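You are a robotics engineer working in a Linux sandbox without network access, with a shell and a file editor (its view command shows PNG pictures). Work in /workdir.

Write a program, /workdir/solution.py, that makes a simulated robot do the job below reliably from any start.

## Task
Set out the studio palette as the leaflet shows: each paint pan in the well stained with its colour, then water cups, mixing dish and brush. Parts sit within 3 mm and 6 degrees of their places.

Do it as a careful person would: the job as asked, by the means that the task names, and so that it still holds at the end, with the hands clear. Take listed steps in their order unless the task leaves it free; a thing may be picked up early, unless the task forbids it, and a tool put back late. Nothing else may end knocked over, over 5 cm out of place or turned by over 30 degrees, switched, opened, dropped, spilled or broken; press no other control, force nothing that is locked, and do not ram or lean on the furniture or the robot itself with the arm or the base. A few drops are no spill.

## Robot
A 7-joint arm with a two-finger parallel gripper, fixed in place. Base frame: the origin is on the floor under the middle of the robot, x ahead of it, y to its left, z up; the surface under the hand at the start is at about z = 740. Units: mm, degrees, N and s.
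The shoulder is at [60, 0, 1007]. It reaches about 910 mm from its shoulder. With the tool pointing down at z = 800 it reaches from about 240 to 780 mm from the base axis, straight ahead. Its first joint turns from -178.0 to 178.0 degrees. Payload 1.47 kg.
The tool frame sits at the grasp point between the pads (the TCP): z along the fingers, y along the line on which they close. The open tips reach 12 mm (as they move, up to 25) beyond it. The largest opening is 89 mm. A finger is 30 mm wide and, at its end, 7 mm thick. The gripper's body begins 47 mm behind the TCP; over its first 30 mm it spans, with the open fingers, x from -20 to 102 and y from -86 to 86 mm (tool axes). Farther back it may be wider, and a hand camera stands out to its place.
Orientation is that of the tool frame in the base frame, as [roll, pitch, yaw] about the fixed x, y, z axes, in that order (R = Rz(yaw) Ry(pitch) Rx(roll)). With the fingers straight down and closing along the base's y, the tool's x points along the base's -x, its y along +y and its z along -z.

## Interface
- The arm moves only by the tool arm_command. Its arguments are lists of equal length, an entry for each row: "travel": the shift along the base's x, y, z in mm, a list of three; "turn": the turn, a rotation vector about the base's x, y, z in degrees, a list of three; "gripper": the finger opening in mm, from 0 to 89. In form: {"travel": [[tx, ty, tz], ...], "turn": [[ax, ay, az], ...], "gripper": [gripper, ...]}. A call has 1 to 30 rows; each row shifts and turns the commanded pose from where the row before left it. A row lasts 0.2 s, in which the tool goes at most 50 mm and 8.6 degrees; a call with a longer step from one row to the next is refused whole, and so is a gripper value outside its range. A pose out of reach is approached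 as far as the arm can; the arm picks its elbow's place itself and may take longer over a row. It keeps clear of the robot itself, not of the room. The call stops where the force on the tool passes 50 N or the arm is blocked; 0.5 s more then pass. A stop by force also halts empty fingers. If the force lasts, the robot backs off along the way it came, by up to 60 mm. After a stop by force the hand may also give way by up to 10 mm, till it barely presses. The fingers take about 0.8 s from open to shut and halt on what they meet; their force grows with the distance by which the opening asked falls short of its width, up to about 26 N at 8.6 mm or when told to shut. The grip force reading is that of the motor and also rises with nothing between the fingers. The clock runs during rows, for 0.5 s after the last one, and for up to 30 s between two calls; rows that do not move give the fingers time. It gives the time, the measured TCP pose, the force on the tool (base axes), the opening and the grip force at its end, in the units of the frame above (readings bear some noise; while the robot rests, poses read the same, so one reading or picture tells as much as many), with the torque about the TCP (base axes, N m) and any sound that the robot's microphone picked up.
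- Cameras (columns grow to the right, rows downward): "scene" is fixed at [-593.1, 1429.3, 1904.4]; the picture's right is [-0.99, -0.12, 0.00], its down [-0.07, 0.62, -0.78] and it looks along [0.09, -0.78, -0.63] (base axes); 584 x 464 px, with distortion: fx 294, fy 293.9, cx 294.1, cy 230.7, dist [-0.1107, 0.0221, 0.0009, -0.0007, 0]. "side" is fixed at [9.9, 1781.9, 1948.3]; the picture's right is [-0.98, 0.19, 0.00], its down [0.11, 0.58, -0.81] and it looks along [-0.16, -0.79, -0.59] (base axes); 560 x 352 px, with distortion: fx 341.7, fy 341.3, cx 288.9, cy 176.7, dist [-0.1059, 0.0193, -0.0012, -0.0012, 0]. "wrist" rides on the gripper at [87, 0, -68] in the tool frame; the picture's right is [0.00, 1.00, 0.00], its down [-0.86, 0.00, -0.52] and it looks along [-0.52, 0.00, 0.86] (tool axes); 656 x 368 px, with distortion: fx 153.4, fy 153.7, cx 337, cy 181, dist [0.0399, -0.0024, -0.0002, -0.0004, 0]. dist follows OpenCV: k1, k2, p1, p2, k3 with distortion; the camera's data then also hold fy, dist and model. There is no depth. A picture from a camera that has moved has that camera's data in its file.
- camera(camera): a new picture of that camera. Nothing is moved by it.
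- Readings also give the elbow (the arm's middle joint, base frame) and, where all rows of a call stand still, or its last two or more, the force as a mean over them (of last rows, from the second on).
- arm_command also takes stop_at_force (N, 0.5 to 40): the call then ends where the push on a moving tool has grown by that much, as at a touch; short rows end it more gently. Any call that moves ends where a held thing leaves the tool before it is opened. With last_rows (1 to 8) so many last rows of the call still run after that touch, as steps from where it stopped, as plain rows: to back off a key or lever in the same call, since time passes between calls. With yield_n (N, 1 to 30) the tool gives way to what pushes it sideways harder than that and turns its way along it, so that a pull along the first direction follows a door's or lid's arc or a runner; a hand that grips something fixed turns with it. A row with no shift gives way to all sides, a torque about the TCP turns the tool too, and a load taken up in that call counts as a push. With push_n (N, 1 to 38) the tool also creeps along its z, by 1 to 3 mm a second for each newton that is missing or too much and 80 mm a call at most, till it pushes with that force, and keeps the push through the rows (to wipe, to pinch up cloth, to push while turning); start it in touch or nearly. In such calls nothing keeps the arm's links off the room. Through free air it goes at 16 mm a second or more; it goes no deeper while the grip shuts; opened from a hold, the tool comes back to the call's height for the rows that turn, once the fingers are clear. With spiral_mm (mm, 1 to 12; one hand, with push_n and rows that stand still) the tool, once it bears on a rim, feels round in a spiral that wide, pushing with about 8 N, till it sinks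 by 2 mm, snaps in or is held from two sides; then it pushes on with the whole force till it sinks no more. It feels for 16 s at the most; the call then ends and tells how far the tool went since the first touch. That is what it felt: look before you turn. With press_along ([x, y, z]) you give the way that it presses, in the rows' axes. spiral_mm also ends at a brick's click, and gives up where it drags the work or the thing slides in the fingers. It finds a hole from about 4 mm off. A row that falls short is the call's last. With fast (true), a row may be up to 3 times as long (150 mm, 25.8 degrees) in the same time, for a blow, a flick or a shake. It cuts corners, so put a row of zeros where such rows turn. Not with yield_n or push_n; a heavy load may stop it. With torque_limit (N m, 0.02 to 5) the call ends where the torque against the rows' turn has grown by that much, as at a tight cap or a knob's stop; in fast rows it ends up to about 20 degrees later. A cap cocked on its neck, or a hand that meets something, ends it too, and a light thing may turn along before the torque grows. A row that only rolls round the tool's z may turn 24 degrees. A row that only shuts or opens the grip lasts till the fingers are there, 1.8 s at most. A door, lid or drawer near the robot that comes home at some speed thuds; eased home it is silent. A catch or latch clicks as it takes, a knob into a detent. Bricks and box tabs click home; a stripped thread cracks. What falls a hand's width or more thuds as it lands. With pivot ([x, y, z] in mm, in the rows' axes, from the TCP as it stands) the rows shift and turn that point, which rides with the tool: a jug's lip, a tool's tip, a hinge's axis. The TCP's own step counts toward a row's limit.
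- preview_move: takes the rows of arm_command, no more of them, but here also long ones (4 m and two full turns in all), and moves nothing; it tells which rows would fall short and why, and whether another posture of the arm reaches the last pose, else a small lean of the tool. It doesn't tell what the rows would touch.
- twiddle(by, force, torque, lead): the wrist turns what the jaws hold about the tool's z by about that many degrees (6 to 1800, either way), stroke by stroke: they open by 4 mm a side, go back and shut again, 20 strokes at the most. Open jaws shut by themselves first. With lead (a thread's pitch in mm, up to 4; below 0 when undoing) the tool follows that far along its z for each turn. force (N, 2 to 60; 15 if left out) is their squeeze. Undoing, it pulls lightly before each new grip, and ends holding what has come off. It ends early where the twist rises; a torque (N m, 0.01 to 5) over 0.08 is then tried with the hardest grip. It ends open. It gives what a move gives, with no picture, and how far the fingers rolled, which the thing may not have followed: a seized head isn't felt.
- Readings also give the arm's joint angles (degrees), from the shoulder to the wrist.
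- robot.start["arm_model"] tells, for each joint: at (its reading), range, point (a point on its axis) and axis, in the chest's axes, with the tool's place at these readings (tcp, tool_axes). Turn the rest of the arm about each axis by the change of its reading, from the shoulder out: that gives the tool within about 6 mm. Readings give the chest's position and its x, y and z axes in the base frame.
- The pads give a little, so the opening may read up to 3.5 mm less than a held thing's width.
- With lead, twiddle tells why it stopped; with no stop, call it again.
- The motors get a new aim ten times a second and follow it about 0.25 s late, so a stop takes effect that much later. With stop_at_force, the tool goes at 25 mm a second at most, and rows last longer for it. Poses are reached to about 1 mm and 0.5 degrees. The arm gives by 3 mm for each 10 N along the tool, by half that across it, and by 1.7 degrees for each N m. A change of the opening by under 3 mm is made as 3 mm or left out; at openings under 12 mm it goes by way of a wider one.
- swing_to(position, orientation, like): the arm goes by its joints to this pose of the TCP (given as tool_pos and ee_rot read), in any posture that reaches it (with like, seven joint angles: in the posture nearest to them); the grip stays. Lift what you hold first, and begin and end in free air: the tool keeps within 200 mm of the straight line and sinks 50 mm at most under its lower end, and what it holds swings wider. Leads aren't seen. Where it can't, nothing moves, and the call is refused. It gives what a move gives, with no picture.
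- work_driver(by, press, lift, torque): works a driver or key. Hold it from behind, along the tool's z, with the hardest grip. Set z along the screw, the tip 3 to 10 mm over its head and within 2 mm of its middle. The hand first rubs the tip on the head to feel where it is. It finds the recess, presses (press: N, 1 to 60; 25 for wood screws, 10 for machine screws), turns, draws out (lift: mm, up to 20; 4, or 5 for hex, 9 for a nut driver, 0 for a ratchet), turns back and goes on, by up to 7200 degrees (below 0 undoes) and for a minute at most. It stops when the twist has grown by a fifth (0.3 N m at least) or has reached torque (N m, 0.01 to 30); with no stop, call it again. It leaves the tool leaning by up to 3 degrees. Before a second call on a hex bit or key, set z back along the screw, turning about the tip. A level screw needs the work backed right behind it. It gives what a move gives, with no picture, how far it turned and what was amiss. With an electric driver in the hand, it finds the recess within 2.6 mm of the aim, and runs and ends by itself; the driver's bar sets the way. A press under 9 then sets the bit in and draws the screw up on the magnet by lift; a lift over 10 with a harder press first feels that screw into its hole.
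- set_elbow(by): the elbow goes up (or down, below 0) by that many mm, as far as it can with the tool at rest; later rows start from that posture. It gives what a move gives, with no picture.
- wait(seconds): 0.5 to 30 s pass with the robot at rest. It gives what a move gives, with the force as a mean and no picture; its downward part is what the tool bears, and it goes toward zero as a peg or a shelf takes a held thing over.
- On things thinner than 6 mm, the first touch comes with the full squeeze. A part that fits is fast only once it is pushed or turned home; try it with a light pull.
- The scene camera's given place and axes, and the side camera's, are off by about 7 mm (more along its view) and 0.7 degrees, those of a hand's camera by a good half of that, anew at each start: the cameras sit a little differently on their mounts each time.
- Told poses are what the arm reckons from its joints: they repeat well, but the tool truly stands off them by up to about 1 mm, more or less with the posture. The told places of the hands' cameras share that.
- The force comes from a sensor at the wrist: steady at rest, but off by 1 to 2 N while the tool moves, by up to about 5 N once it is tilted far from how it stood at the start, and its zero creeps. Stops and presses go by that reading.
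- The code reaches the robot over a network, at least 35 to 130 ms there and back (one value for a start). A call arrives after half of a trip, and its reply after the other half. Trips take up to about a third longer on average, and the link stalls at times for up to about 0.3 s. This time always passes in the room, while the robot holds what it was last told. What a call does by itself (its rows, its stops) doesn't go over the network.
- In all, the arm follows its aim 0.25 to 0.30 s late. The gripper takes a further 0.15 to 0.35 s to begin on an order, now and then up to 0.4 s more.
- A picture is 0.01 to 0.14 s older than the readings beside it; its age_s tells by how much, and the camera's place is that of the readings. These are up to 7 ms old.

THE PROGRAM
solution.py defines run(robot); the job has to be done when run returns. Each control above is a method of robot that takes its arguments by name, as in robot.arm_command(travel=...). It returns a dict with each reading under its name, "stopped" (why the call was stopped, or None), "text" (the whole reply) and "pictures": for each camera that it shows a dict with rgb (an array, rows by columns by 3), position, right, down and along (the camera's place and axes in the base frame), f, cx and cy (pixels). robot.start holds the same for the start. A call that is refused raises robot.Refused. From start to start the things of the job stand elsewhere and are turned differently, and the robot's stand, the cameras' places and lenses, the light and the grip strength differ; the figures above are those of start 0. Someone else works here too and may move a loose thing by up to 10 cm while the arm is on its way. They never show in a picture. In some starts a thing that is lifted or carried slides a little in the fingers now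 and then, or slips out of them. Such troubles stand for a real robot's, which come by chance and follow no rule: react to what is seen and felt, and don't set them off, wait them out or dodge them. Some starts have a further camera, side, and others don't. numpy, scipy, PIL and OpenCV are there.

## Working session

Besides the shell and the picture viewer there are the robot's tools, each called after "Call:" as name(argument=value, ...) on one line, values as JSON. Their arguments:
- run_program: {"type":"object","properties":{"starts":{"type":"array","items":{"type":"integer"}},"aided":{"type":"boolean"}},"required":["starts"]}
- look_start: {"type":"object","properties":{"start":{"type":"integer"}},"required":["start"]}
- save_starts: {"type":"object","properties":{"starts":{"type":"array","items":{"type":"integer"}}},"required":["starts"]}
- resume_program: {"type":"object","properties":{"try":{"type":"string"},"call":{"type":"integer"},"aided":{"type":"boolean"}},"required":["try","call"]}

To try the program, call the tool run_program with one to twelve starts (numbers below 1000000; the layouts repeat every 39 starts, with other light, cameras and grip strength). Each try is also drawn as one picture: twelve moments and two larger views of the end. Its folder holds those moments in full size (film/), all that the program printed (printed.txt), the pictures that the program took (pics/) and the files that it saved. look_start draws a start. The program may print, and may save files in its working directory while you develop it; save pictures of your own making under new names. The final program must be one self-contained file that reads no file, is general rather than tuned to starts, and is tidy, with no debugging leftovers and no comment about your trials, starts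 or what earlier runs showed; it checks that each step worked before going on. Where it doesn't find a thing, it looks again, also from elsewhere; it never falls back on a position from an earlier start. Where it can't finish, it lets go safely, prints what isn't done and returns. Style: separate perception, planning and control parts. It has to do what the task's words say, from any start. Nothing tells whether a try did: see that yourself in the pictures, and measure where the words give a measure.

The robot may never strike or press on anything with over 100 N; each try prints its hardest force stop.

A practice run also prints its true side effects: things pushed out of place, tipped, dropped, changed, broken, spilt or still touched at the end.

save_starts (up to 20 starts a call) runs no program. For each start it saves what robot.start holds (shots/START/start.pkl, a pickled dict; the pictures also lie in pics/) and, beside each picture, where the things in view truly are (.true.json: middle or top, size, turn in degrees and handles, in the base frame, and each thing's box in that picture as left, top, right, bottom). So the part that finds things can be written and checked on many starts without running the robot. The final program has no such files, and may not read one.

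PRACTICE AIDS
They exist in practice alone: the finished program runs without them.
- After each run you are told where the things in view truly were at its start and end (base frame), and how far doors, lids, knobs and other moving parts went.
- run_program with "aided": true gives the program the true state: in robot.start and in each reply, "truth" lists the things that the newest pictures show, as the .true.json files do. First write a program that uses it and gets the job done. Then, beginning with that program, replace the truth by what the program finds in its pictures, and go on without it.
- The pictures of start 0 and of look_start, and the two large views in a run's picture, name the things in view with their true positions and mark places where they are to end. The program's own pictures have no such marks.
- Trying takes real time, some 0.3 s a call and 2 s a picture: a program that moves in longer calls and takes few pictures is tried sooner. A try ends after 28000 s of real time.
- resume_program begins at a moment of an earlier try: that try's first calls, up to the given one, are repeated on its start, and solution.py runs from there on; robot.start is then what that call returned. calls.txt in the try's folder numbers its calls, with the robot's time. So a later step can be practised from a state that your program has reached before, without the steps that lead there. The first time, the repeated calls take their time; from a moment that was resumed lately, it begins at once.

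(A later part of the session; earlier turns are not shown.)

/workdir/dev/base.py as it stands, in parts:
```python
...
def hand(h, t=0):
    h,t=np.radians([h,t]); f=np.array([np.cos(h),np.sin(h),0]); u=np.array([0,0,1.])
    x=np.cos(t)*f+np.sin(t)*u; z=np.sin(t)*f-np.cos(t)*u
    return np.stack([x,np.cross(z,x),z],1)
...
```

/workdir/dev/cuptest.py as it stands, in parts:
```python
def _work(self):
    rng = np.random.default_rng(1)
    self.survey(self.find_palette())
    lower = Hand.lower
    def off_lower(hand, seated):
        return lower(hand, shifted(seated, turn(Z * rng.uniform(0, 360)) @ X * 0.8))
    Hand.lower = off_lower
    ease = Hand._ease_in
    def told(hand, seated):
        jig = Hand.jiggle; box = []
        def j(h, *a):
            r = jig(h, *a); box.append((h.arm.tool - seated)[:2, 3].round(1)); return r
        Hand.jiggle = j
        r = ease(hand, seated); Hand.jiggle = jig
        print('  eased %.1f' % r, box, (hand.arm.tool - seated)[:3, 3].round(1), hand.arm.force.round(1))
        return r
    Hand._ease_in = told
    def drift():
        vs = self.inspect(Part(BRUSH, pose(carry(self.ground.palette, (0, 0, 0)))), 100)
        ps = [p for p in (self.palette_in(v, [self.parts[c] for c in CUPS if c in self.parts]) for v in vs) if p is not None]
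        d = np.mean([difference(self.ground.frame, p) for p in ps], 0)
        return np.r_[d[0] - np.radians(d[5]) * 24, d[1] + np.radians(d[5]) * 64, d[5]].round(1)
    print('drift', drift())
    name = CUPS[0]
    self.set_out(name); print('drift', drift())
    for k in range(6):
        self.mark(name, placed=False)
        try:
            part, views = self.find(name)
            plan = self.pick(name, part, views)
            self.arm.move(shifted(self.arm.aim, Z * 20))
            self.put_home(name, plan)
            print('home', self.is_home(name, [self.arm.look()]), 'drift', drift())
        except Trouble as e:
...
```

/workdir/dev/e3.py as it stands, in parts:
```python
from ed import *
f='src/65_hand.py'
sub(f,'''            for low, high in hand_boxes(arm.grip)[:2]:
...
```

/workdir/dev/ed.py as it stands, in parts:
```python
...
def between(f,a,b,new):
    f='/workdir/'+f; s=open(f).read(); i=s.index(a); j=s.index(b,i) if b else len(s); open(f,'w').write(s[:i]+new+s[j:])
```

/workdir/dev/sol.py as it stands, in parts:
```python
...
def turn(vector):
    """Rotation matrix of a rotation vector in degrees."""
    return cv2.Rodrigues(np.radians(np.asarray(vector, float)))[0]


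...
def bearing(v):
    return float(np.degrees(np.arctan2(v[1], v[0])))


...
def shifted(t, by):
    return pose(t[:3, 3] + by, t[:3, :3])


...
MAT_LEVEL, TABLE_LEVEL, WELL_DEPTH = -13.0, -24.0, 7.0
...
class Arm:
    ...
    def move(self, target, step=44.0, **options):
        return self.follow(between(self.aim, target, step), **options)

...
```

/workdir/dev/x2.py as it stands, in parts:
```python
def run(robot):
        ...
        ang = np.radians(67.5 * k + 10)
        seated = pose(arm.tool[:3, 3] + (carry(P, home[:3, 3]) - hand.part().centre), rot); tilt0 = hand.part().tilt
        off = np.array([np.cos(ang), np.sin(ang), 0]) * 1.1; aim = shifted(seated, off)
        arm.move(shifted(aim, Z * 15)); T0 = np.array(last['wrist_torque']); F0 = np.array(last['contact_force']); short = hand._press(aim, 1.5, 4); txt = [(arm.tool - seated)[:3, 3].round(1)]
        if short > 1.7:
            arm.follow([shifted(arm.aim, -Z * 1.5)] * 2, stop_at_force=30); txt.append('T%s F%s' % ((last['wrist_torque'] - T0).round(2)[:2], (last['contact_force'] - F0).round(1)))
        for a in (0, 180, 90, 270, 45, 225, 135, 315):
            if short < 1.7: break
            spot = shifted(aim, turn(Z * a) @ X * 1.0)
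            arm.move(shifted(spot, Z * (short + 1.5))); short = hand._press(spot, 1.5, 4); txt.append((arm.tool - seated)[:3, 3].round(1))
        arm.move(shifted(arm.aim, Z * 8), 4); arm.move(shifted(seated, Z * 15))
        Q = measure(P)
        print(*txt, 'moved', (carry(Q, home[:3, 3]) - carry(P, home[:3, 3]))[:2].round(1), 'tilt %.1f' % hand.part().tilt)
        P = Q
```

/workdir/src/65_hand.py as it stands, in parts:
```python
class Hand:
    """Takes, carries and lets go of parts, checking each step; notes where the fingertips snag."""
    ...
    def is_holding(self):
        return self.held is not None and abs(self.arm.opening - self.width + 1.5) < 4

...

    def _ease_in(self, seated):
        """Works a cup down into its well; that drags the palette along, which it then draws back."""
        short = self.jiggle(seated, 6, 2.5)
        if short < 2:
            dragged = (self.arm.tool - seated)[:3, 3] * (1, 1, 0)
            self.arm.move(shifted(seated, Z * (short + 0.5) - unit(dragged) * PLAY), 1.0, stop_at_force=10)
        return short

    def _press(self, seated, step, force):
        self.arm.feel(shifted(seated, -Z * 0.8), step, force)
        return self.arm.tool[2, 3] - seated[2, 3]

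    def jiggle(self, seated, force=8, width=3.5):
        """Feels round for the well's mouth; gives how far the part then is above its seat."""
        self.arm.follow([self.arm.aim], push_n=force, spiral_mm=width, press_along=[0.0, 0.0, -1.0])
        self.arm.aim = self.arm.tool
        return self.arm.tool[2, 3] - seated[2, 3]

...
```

Call:
run_program(starts=[201,205,219])

```text
start 201: the program ran to its end; ended at 380 s after 303 calls; force stops 0; side effects: none; picture: runs/032_start201/film.png
truly, at the start (base frame, mm): green paint pan middle [627.0, 117.0, 748.0], turned 128.0 degrees; teal paint pan middle [666.0, 163.0, 754.0], turned 74.0 degrees; blue paint pan middle [569.0, 100.0, 759.0], turned -97.0 degrees; black paint pan middle [146.0, 406.0, 753.0], turned -7.0 degrees; grey paint pan middle [592.0, 237.0, 759.0], turned 153.0 degrees; brown paint pan middle [16.0, 539.0, 753.0], turned 42.0 degrees; purple paint pan middle [354.0, 682.0, 759.0], turned -113.0 degrees; pink paint pan middle [304.0, 751.0, 759.0], turned -113.0 degrees; red paint pan middle [537.0, 286.0, 759.0], turned -83.0 degrees; orange paint pan middle [437.0, 219.0, 759.0], turned 153.0 degrees; gold paint pan middle [675.0, 299.0, 759.0], turned 36.0 degrees; yellow paint pan middle [116.0, 653.0, 759.0], turned 179.0 degrees; beige paint pan middle [172.0, 592.0, 759.0], turned -54.0 degrees; white paint pan middle [634.0, 439.0, 759.0], turned 124.0 degrees; mixing dish middle [251.0, 668.0, 766.0], turned -41.0 degrees; small water cup middle [361.0, 240.0, 768.0], turned -90.0 degrees
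truly, at the end (base frame, mm): green paint pan middle [627.0, 117.0, 748.0], turned 128.0 degrees; teal paint pan middle [667.0, 163.0, 754.0], turned 74.0 degrees; blue paint pan middle [569.0, 100.0, 759.0], turned -97.0 degrees; black paint pan middle [146.0, 406.0, 753.0], turned -7.0 degrees; grey paint pan middle [592.0, 237.0, 759.0], turned 153.0 degrees; brown paint pan middle [16.0, 539.0, 753.0], turned 42.0 degrees; purple paint pan middle [354.0, 682.0, 759.0], turned -113.0 degrees; pink paint pan middle [304.0, 751.0, 759.0], turned -113.0 degrees; red paint pan middle [537.0, 286.0, 759.0], turned -83.0 degrees; orange paint pan middle [437.0, 219.0, 759.0], turned 153.0 degrees; gold paint pan middle [675.0, 299.0, 759.0], turned 36.0 degrees; yellow paint pan middle [116.0, 653.0, 759.0], turned 179.0 degrees; beige paint pan middle [172.0, 592.0, 759.0], turned -54.0 degrees; white paint pan middle [634.0, 439.0, 759.0], turned 124.0 degrees; mixing dish middle [251.0, 668.0, 766.0], turned -41.0 degrees; small water cup middle [459.0, 412.0, 774.0], turned 77.0 degrees
drift [ 0.2 -0.3 -0.1]
  eased 0.3 [array([-1.6, -0.7])] [-1.5 -0.5  0.1] [-0.9  1.8  5. ]
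drift [-0.9 -1.3 -0. ]
  eased 0.1 [array([-2.8, -4.7])] [-0.8 -0.7  0.3] [-2.9 -3.2  1.4]
home True drift [-0.1 -3.  -0.1]
home True drift [ 0.1 -2.9 -0.1]
home True drift [ 0.  -2.8 -0.1]
home True drift [-0.1 -2.6 -0.1]
home True drift [-0.1 -2.7 -0.1]
home True drift [-0.1 -2.8 -0.1]
Not set out: grey pan, black pan, blue pan, teal pan, green pan, white pan, beige pan, purple pan, brown pan, yellow pan, gold pan, orange pan, red pan, pink pan, first cup, second cup, mixing dish, brush.
450s #303 jiggled 0.3 #114; jiggled 0.1 #145

start 205: the program ran to its end; ended at 378 s after 298 calls; force stops 0; side effects: none; picture: runs/032_start205/film.png
truly, at the start (base frame, mm): green paint pan middle [521.0, 282.0, 759.0], turned -121.0 degrees; teal paint pan middle [441.0, 185.0, 759.0], turned -73.0 degrees; blue paint pan middle [509.0, 62.0, 753.0], turned 133.0 degrees; black paint pan middle [48.0, 539.0, 759.0], turned -45.0 degrees; grey paint pan middle [625.0, 199.0, 755.0], turned 33.0 degrees; brown paint pan middle [100.0, 506.0, 759.0], turned 130.0 degrees; purple paint pan middle [145.0, 548.0, 759.0], turned -41.0 degrees; pink paint pan middle [-30.0, 600.0, 759.0], turned -6.0 degrees; red paint pan middle [578.0, 441.0, 757.0], turned -62.0 degrees; orange paint pan middle [691.0, 296.0, 759.0], turned 75.0 degrees; gold paint pan middle [549.0, 216.0, 759.0], turned 47.0 degrees; yellow paint pan middle [35.0, 668.0, 759.0], turned -78.0 degrees; beige paint pan middle [80.0, 745.0, 754.0], turned -170.0 degrees; white paint pan middle [379.0, 226.0, 759.0], turned 52.0 degrees; mixing dish middle [180.0, 668.0, 766.0], turned -41.0 degrees; small water cup middle [548.0, 371.0, 768.0], turned 135.0 degrees
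truly, at the end (base frame, mm): green paint pan middle [521.0, 282.0, 759.0], turned -121.0 degrees; teal paint pan middle [441.0, 185.0, 759.0], turned -73.0 degrees; blue paint pan middle [509.0, 62.0, 753.0], turned 133.0 degrees; black paint pan middle [48.0, 539.0, 759.0], turned -45.0 degrees; grey paint pan middle [626.0, 199.0, 755.0], turned 33.0 degrees; brown paint pan middle [100.0, 506.0, 759.0], turned 130.0 degrees; purple paint pan middle [145.0, 548.0, 759.0], turned -41.0 degrees; pink paint pan middle [-30.0, 600.0, 759.0], turned -6.0 degrees; red paint pan middle [579.0, 442.0, 757.0], turned -62.0 degrees; orange paint pan middle [691.0, 296.0, 759.0], turned 75.0 degrees; gold paint pan middle [549.0, 216.0, 759.0], turned 47.0 degrees; yellow paint pan middle [35.0, 668.0, 759.0], turned -78.0 degrees; beige paint pan middle [80.0, 745.0, 754.0], turned -170.0 degrees; white paint pan middle [379.0, 226.0, 759.0], turned 52.0 degrees; mixing dish middle [180.0, 668.0, 766.0], turned -41.0 degrees; small water cup middle [548.0, 371.0, 768.0], turned 135.0 degrees
drift [0.2 0.  0. ]
drift [0.3 0.  0. ]
home True drift [0.2 0.1 0. ]
  eased -0.3 [array([-2.6, -5.7])] [-2.1 -5.3 -0.1] [-0.2 -1.3  1.2]
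home True drift [ 3.3 -5.  -1. ]
home True drift [ 3.6 -4.9 -1. ]
home True drift [ 3.5 -4.9 -1. ]
  eased -0.9 [array([-0.2, -3.4])] [-0.7 -2.  -0.9] [ 1.9 -2.1  8.2]
home True drift [ 4.2 -6.9 -1.3]
home True drift [ 4.2 -6.9 -1.3]
Not set out: grey pan, black pan, blue pan, teal pan, green pan, white pan, beige pan, purple pan, brown pan, yellow pan, gold pan, orange pan, red pan, pink pan, first cup, second cup, mixing dish, brush.
470s #298 jiggled -0.3 #167; jiggled -0.9 #256

start 219: the program ran to its end; ended at 436 s after 325 calls; force stops 0; side effects: none; picture: runs/032_start219/film.png
truly, at the start (base frame, mm): green paint pan middle [636.0, 253.0, 759.0], turned 162.0 degrees; teal paint pan middle [570.0, 133.0, 748.0], turned 142.0 degrees; blue paint pan middle [531.0, 185.0, 759.0], turned 135.0 degrees; black paint pan middle [102.0, 584.0, 759.0], turned 16.0 degrees; grey paint pan middle [472.0, 190.0, 759.0], turned 117.0 degrees; brown paint pan middle [262.0, 651.0, 759.0], turned 74.0 degrees; purple paint pan middle [93.0, 482.0, 756.0], turned -14.0 degrees; pink paint pan middle [27.0, 552.0, 757.0], turned -73.0 degrees; red paint pan middle [381.0, 187.0, 753.0], turned -130.0 degrees; orange paint pan middle [445.0, 288.0, 759.0], turned -43.0 degrees; gold paint pan middle [499.0, 252.0, 759.0], turned 58.0 degrees; yellow paint pan middle [87.0, 692.0, 759.0], turned -146.0 degrees; beige paint pan middle [136.0, 627.0, 759.0], turned -54.0 degrees; white paint pan middle [550.0, 373.0, 759.0], turned 94.0 degrees; mixing dish middle [182.0, 732.0, 766.0], turned -37.0 degrees; small water cup middle [620.0, 404.0, 768.0], turned 24.0 degrees
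truly, at the end (base frame, mm): green paint pan middle [636.0, 253.0, 759.0], turned 162.0 degrees; teal paint pan middle [570.0, 133.0, 748.0], turned 142.0 degrees; blue paint pan middle [531.0, 185.0, 759.0], turned 135.0 degrees; black paint pan middle [102.0, 584.0, 759.0], turned 16.0 degrees; grey paint pan middle [472.0, 190.0, 759.0], turned 117.0 degrees; brown paint pan middle [262.0, 651.0, 759.0], turned 74.0 degrees; purple paint pan middle [92.0, 482.0, 756.0], turned -14.0 degrees; pink paint pan middle [27.0, 552.0, 757.0], turned -73.0 degrees; red paint pan middle [381.0, 187.0, 753.0], turned -131.0 degrees; orange paint pan middle [445.0, 289.0, 759.0], turned -43.0 degrees; gold paint pan middle [499.0, 252.0, 759.0], turned 58.0 degrees; yellow paint pan middle [87.0, 692.0, 759.0], turned -146.0 degrees; beige paint pan middle [136.0, 627.0, 759.0], turned -54.0 degrees; white paint pan middle [550.0, 373.0, 759.0], turned 94.0 degrees; mixing dish middle [182.0, 732.0, 766.0], turned -37.0 degrees; small water cup middle [620.0, 404.0, 768.0], turned 24.0 degrees
drift [-0.1  0.   0. ]
  eased 0.3 [array([-0.8, -2.1])] [-0.6 -1.6  0.3] [-0.7 -6.1  4.6]
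drift [ 0.8 -3.  -0.6]
  eased 0.7 [array([-4.1, -4.5])] [-0.8 -1.7  0.8] [-3.  -3.3  0.9]
home True drift [ 1.9 -4.4 -0.9]
home True drift [ 1.4 -4.7 -0.9]
  eased -0.1 [array([-0.7, -0.9])] [-0.5 -1.1 -0.1] [-4.8 -8.   9.5]
home True drift [ 2.4 -6.  -1.1]
home True drift [ 2.3 -5.9 -1.1]
home True drift [ 2.4 -5.9 -1.1]
home True drift [ 2.5 -5.7 -1.1]
Not set out: grey pan, black pan, blue pan, teal pan, green pan, white pan, beige pan, purple pan, brown pan, yellow pan, gold pan, orange pan, red pan, pink pan, first cup, second cup, mixing dish, brush.
515s #325 jiggled 0.3 #134; jiggled 0.7 #165; jiggled -0.1 #225
```

```bash
cd /workdir/dev && export OMP_NUM_THREADS=1 && python3 - <<'E'
from ed import *
between('src/65_hand.py','    def _ease_in(self','    def _press(','''    def _ease_in(self, seated):
        """Tries a cup a little to each side, first as it was pushed; only then feels round, which drags the palette."""
        pushed = bearing(self.arm.force)
        for angle in (0, 90, -90, 180):
            beside = shifted(seated, turn(Z * (pushed + angle)) @ X * 0.9)
            self.arm.move(shifted(beside, Z * (WELL_DEPTH + 2)))
            short = self._press(beside, 1.5, 4)
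            if short < 1.7 or not self.is_holding():
                return short
        return self.jiggle(seated, 6, 2.5)

''')
s=open('cuptest.py').read()
a=s.index('    ease = Hand._ease_in'); b=s.index('    def drift')
s=s[:a]+'''    press = Hand._press
    def told(hand, seated, *a):
        r = press(hand, seated, *a)
        print('  press %.1f' % r, (hand.arm.tool - seated)[:2, 3].round(1), hand.arm.force.round(1), end='')
        return r
    Hand._press = told
'''+s[b:]
s=s.replace('@ X * 0.8','@ X * 1.0').replace('range(6)','range(8)')
open('cuptest.py','w').write(s)
E
./build.sh log.py cuptest.py trace.py; cd .. && python3 -c "import solution"
```

```text
(no output)
```

Call:
run_program(starts=[201,205,219])

```text
start 201: the program ran to its end; ended at 427 s after 364 calls; force stops 0; side effects: none; picture: runs/033_start201/film.png
truly, at the start (base frame, mm): green paint pan middle [627.0, 117.0, 748.0], turned 128.0 degrees; teal paint pan middle [666.0, 163.0, 754.0], turned 74.0 degrees; blue paint pan middle [569.0, 100.0, 759.0], turned -97.0 degrees; black paint pan middle [146.0, 406.0, 753.0], turned -7.0 degrees; grey paint pan middle [592.0, 237.0, 759.0], turned 153.0 degrees; brown paint pan middle [16.0, 539.0, 753.0], turned 42.0 degrees; purple paint pan middle [354.0, 682.0, 759.0], turned -113.0 degrees; pink paint pan middle [304.0, 751.0, 759.0], turned -113.0 degrees; red paint pan middle [537.0, 286.0, 759.0], turned -83.0 degrees; orange paint pan middle [437.0, 219.0, 759.0], turned 153.0 degrees; gold paint pan middle [675.0, 299.0, 759.0], turned 36.0 degrees; yellow paint pan middle [116.0, 653.0, 759.0], turned 179.0 degrees; beige paint pan middle [172.0, 592.0, 759.0], turned -54.0 degrees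; white paint pan middle [634.0, 439.0, 759.0], turned 124.0 degrees; mixing dish middle [251.0, 668.0, 766.0], turned -41.0 degrees; small water cup middle [361.0, 240.0, 768.0], turned -90.0 degrees
truly, at the end (base frame, mm): green paint pan middle [627.0, 117.0, 748.0], turned 128.0 degrees; teal paint pan middle [667.0, 163.0, 754.0], turned 74.0 degrees; blue paint pan middle [569.0, 100.0, 759.0], turned -97.0 degrees; black paint pan middle [146.0, 406.0, 753.0], turned -7.0 degrees; grey paint pan middle [592.0, 237.0, 759.0], turned 153.0 degrees; brown paint pan middle [16.0, 539.0, 753.0], turned 42.0 degrees; purple paint pan middle [354.0, 682.0, 759.0], turned -113.0 degrees; pink paint pan middle [304.0, 751.0, 759.0], turned -113.0 degrees; red paint pan middle [537.0, 286.0, 759.0], turned -83.0 degrees; orange paint pan middle [437.0, 219.0, 759.0], turned 153.0 degrees; gold paint pan middle [675.0, 299.0, 759.0], turned 36.0 degrees; yellow paint pan middle [116.0, 653.0, 759.0], turned 179.0 degrees; beige paint pan middle [172.0, 592.0, 759.0], turned -54.0 degrees; white paint pan middle [634.0, 439.0, 759.0], turned 124.0 degrees; mixing dish middle [251.0, 668.0, 766.0], turned -41.0 degrees; small water cup middle [460.0, 409.0, 774.0], turned -139.0 degrees
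drift [ 0.5 -0.1  0. ]
  press 0.1 [ 0.2 -0. ] [0.2 0.1 0.2]drift [ 0.3 -0.  -0. ]
  press -0.2 [-0.5 -0.1] [-0.3  0.2  0.9]home True drift [ 0.3 -0.1  0. ]
  press 0.1 [-0.3 -0.6] [-0.1 -0.5  0.5]home True drift [ 0.3 -0.1 -0. ]
  press -0.0 [-0.1 -0.3] [-0.3  0.   1.7]home True drift [0.3 0.  0. ]
  press 2.8 [ 0.3 -0.4] [0.3 0.1 0. ]  press 3.5 [-0.3 -0.3] [-0.2 -0.3  0.1]  press 2.9 [ 0.5 -0.9] [ 0.4 -0.5  0.5]  press 2.9 [-0.1  0.5] [0.1 0.1 0.7]  press 2.9 [ 0.6 -0.3] [ 0.5 -0.6  1.1]home False drift [ 3.8 -4.7 -0.9]
  press 0.4 [ 0.9 -0. ] [ 0.  -0.1  2.1]home True drift [ 3.6 -4.7 -0.9]
  press 0.2 [-0.1  0.5] [0.1 0.  1.2]home True drift [ 3.6 -4.6 -0.9]
  press 0.1 [ 0.1 -0.1] [ 1.3 -1.8  1.8]home True drift [ 3.8 -4.6 -0.9]
  press 0.3 [0.3 0.6] [ 1.7 -1.4  0.3]home True drift [ 3.7 -4.8 -0.9]
Not set out: grey pan, black pan, blue pan, teal pan, green pan, white pan, beige pan, purple pan, brown pan, yellow pan, gold pan, orange pan, red pan, pink pan, first cup, second cup, mixing dish, brush.
541s #364 jiggled -0.2 #236; unseated first cup #240

start 205: the program ran to its end; ended at 431 s after 361 calls; force stops 0; side effects: none; picture: runs/033_start205/film.png
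truly, at the start (base frame, mm): green paint pan middle [521.0, 282.0, 759.0], turned -121.0 degrees; teal paint pan middle [441.0, 185.0, 759.0], turned -73.0 degrees; blue paint pan middle [509.0, 62.0, 753.0], turned 133.0 degrees; black paint pan middle [48.0, 539.0, 759.0], turned -45.0 degrees; grey paint pan middle [625.0, 199.0, 755.0], turned 33.0 degrees; brown paint pan middle [100.0, 506.0, 759.0], turned 130.0 degrees; purple paint pan middle [145.0, 548.0, 759.0], turned -41.0 degrees; pink paint pan middle [-30.0, 600.0, 759.0], turned -6.0 degrees; red paint pan middle [578.0, 441.0, 757.0], turned -62.0 degrees; orange paint pan middle [691.0, 296.0, 759.0], turned 75.0 degrees; gold paint pan middle [549.0, 216.0, 759.0], turned 47.0 degrees; yellow paint pan middle [35.0, 668.0, 759.0], turned -78.0 degrees; beige paint pan middle [80.0, 745.0, 754.0], turned -170.0 degrees; white paint pan middle [379.0, 226.0, 759.0], turned 52.0 degrees; mixing dish middle [180.0, 668.0, 766.0], turned -41.0 degrees; small water cup middle [548.0, 371.0, 768.0], turned 135.0 degrees
truly, at the end (base frame, mm): green paint pan middle [521.0, 282.0, 759.0], turned -121.0 degrees; teal paint pan middle [441.0, 185.0, 759.0], turned -73.0 degrees; blue paint pan middle [509.0, 62.0, 753.0], turned 133.0 degrees; black paint pan middle [48.0, 539.0, 759.0], turned -45.0 degrees; grey paint pan middle [626.0, 199.0, 755.0], turned 33.0 degrees; brown paint pan middle [100.0, 506.0, 759.0], turned 130.0 degrees; purple paint pan middle [145.0, 548.0, 759.0], turned -41.0 degrees; pink paint pan middle [-30.0, 600.0, 759.0], turned -6.0 degrees; red paint pan middle [579.0, 442.0, 757.0], turned -62.0 degrees; orange paint pan middle [691.0, 296.0, 759.0], turned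 75.0 degrees; gold paint pan middle [549.0, 216.0, 759.0], turned 47.0 degrees; yellow paint pan middle [35.0, 668.0, 759.0], turned -78.0 degrees; beige paint pan middle [80.0, 745.0, 754.0], turned -170.0 degrees; white paint pan middle [379.0, 226.0, 759.0], turned 52.0 degrees; mixing dish middle [230.0, 718.0, 766.0], turned -43.0 degrees; small water cup middle [548.0, 371.0, 768.0], turned 135.0 degrees
drift [ 0.2 -0.1 -0. ]
  press 0.2 [0.7 0.2] [ 0.  -0.2  0.1]drift [ 0.2 -0.2  0. ]
  press -0.2 [-0.6  0.4] [-0.3  0.3  0.5]home True drift [ 0.3 -0.2 -0. ]
  press -0.2 [ 0.3 -0.3] [-1.1 -0.7  0. ]home True drift [-0.1 -0.1 -0. ]
  press 0.1 [-0.2 -0.1] [-0.2 -0.1  0.1]home True drift [ 0.1 -0.1 -0. ]
  press 0.4 [ 0.1 -0.7] [-0.6 -0.3  1.5]home True drift [ 0.2 -0.  -0.1]
  press 2.7 [ 0.2 -1.2] [ 0.  -0.7  0.2]  press 2.5 [ 0.2 -0.3] [ 0.1 -0.1  0.1]  press 2.8 [ 0.5 -0.1] [-0.3 -0.5 -0.4]  press 2.8 [ 1.4 -0.5] [ 0.8 -1.7  0.3]  press 3.0 [ 0.8 -1. ] [ 1.1 -1.8 -0.1]home True drift [ 1.6 -2.2 -0.5]
  press 0.7 [-0.4 -0.1] [-0.7 -0.4  2.1]home True drift [ 1.9 -2.1 -0.5]
  press 0.2 [ 0.7 -0.4] [-0.4 -0.1  0.5]home True drift [ 1.6 -2.4 -0.5]
  press 0.1 [0.2 0. ] [-0.5 -0.2  0.5]home True drift [ 1.8 -2.2 -0.5]
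Not set out: grey pan, black pan, blue pan, teal pan, green pan, white pan, beige pan, purple pan, brown pan, yellow pan, gold pan, orange pan, red pan, pink pan, first cup, second cup, mixing dish, brush.
549s #361 jiggled -0.4 #262

start 219: the program ran to its end; ended at 524 s after 440 calls; force stops 0; side effects: none; picture: runs/033_start219/film.png
truly, at the start (base frame, mm): green paint pan middle [636.0, 253.0, 759.0], turned 162.0 degrees; teal paint pan middle [570.0, 133.0, 748.0], turned 142.0 degrees; blue paint pan middle [531.0, 185.0, 759.0], turned 135.0 degrees; black paint pan middle [102.0, 584.0, 759.0], turned 16.0 degrees; grey paint pan middle [472.0, 190.0, 759.0], turned 117.0 degrees; brown paint pan middle [262.0, 651.0, 759.0], turned 74.0 degrees; purple paint pan middle [93.0, 482.0, 756.0], turned -14.0 degrees; pink paint pan middle [27.0, 552.0, 757.0], turned -73.0 degrees; red paint pan middle [381.0, 187.0, 753.0], turned -130.0 degrees; orange paint pan middle [445.0, 288.0, 759.0], turned -43.0 degrees; gold paint pan middle [499.0, 252.0, 759.0], turned 58.0 degrees; yellow paint pan middle [87.0, 692.0, 759.0], turned -146.0 degrees; beige paint pan middle [136.0, 627.0, 759.0], turned -54.0 degrees; white paint pan middle [550.0, 373.0, 759.0], turned 94.0 degrees; mixing dish middle [182.0, 732.0, 766.0], turned -37.0 degrees; small water cup middle [620.0, 404.0, 768.0], turned 24.0 degrees
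truly, at the end (base frame, mm): green paint pan middle [636.0, 253.0, 759.0], turned 162.0 degrees; teal paint pan middle [570.0, 133.0, 748.0], turned 142.0 degrees; blue paint pan middle [531.0, 185.0, 759.0], turned 135.0 degrees; black paint pan middle [102.0, 584.0, 759.0], turned 16.0 degrees; grey paint pan middle [472.0, 190.0, 759.0], turned 117.0 degrees; brown paint pan middle [262.0, 651.0, 759.0], turned 74.0 degrees; purple paint pan middle [93.0, 482.0, 756.0], turned -14.0 degrees; pink paint pan middle [27.0, 552.0, 757.0], turned -73.0 degrees; red paint pan middle [381.0, 187.0, 753.0], turned -130.0 degrees; orange paint pan middle [445.0, 289.0, 759.0], turned -43.0 degrees; gold paint pan middle [499.0, 252.0, 759.0], turned 58.0 degrees; yellow paint pan middle [87.0, 692.0, 759.0], turned -146.0 degrees; beige paint pan middle [136.0, 627.0, 759.0], turned -54.0 degrees; white paint pan middle [550.0, 373.0, 759.0], turned 94.0 degrees; mixing dish middle [182.0, 732.0, 766.0], turned -37.0 degrees; small water cup middle [586.0, 324.0, 768.0], turned 19.0 degrees
drift [0.4 0.4 0. ]
  press 0.2 [0.1 0.3] [ 2.  -0.2  0.7]drift [0.1 0.1 0. ]
  press 0.2 [-0.4 -0.6] [0.  0.7 1.8]home True drift [-0.1  0.1  0. ]
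  press 0.4 [ 0.2 -0.3] [-1.8 -2.3  1.4]home True drift [-0.1  0.1  0. ]
  press 0.1 [-0.4 -0.2] [ 0.6 -0.2  0.6]home True drift [-0.   0.1  0. ]
  press 0.2 [ 0.5 -0.7] [ 1.  -0.7  0.7]home True drift [-0.2 -0.   0. ]
  press -0.1 [ 0.6 -0.9] [ 0.7 -0.2  0.2]home True drift [0.  0.2 0. ]
  press -0.2 [-0.4  0.2] [0.2 0.3 0.2]home True drift [0.1 0.2 0. ]
  press -0.4 [ 0.9 -0.6] [ 1.8 -1.6  1.3]home True drift [0.1 0.1 0.1]
  press 3.0 [1.4 0.3] [ 0.8 -0.2  0.4]  press 3.0 [0.3 0.3] [0.6 0.1 0.6]  press 3.4 [ 1.1 -0.4] [ 1.9 -1.4  0.7]  press 3.1 [0.6 0.3] [ 0.8 -0.1  0.6]  press 7.1 [-0.3  0.9] [ 0.4 -0.2  0.5]home False drift [-0.2  0.2  0.1]
Not set out: grey pan, black pan, blue pan, teal pan, green pan, white pan, beige pan, purple pan, brown pan, yellow pan, gold pan, orange pan, red pan, pink pan, first cup, second cup, mixing dish, brush.
621s #440 jiggled 2.0 #428; unseated first cup #432
```

```bash
cd /workdir && cp src_031/65_hand.py src/65_hand.py && diff -r src src_031; cat dev/build.sh; dev/build.sh; wc -l solution.py; awk 'length>120' solution.py | wc -l; python -c "import solution; print('ok')"; grep -n "open(\|np.save\|imwrite\|pickle\|truth" solution.py
```

```text
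#!/bin/bash
# build.sh [tail]: concatenates the parts
cd /workdir; cat src/[0-9]*.py > dev/sol.py
cp dev/sol.py solution.py
for t in "$@"; do cat dev/$t >> solution.py; done
2403 solution.py
0
ok
1475:    def is_open(self, tool, opening):
1806:            if all(room.is_open(t, self.grip) for t in across[:-1]) or start is not first:
1974:            if tries < 3 and room.is_open(tool, OPEN) and self.kinematics.posture(tool) is not None:
```

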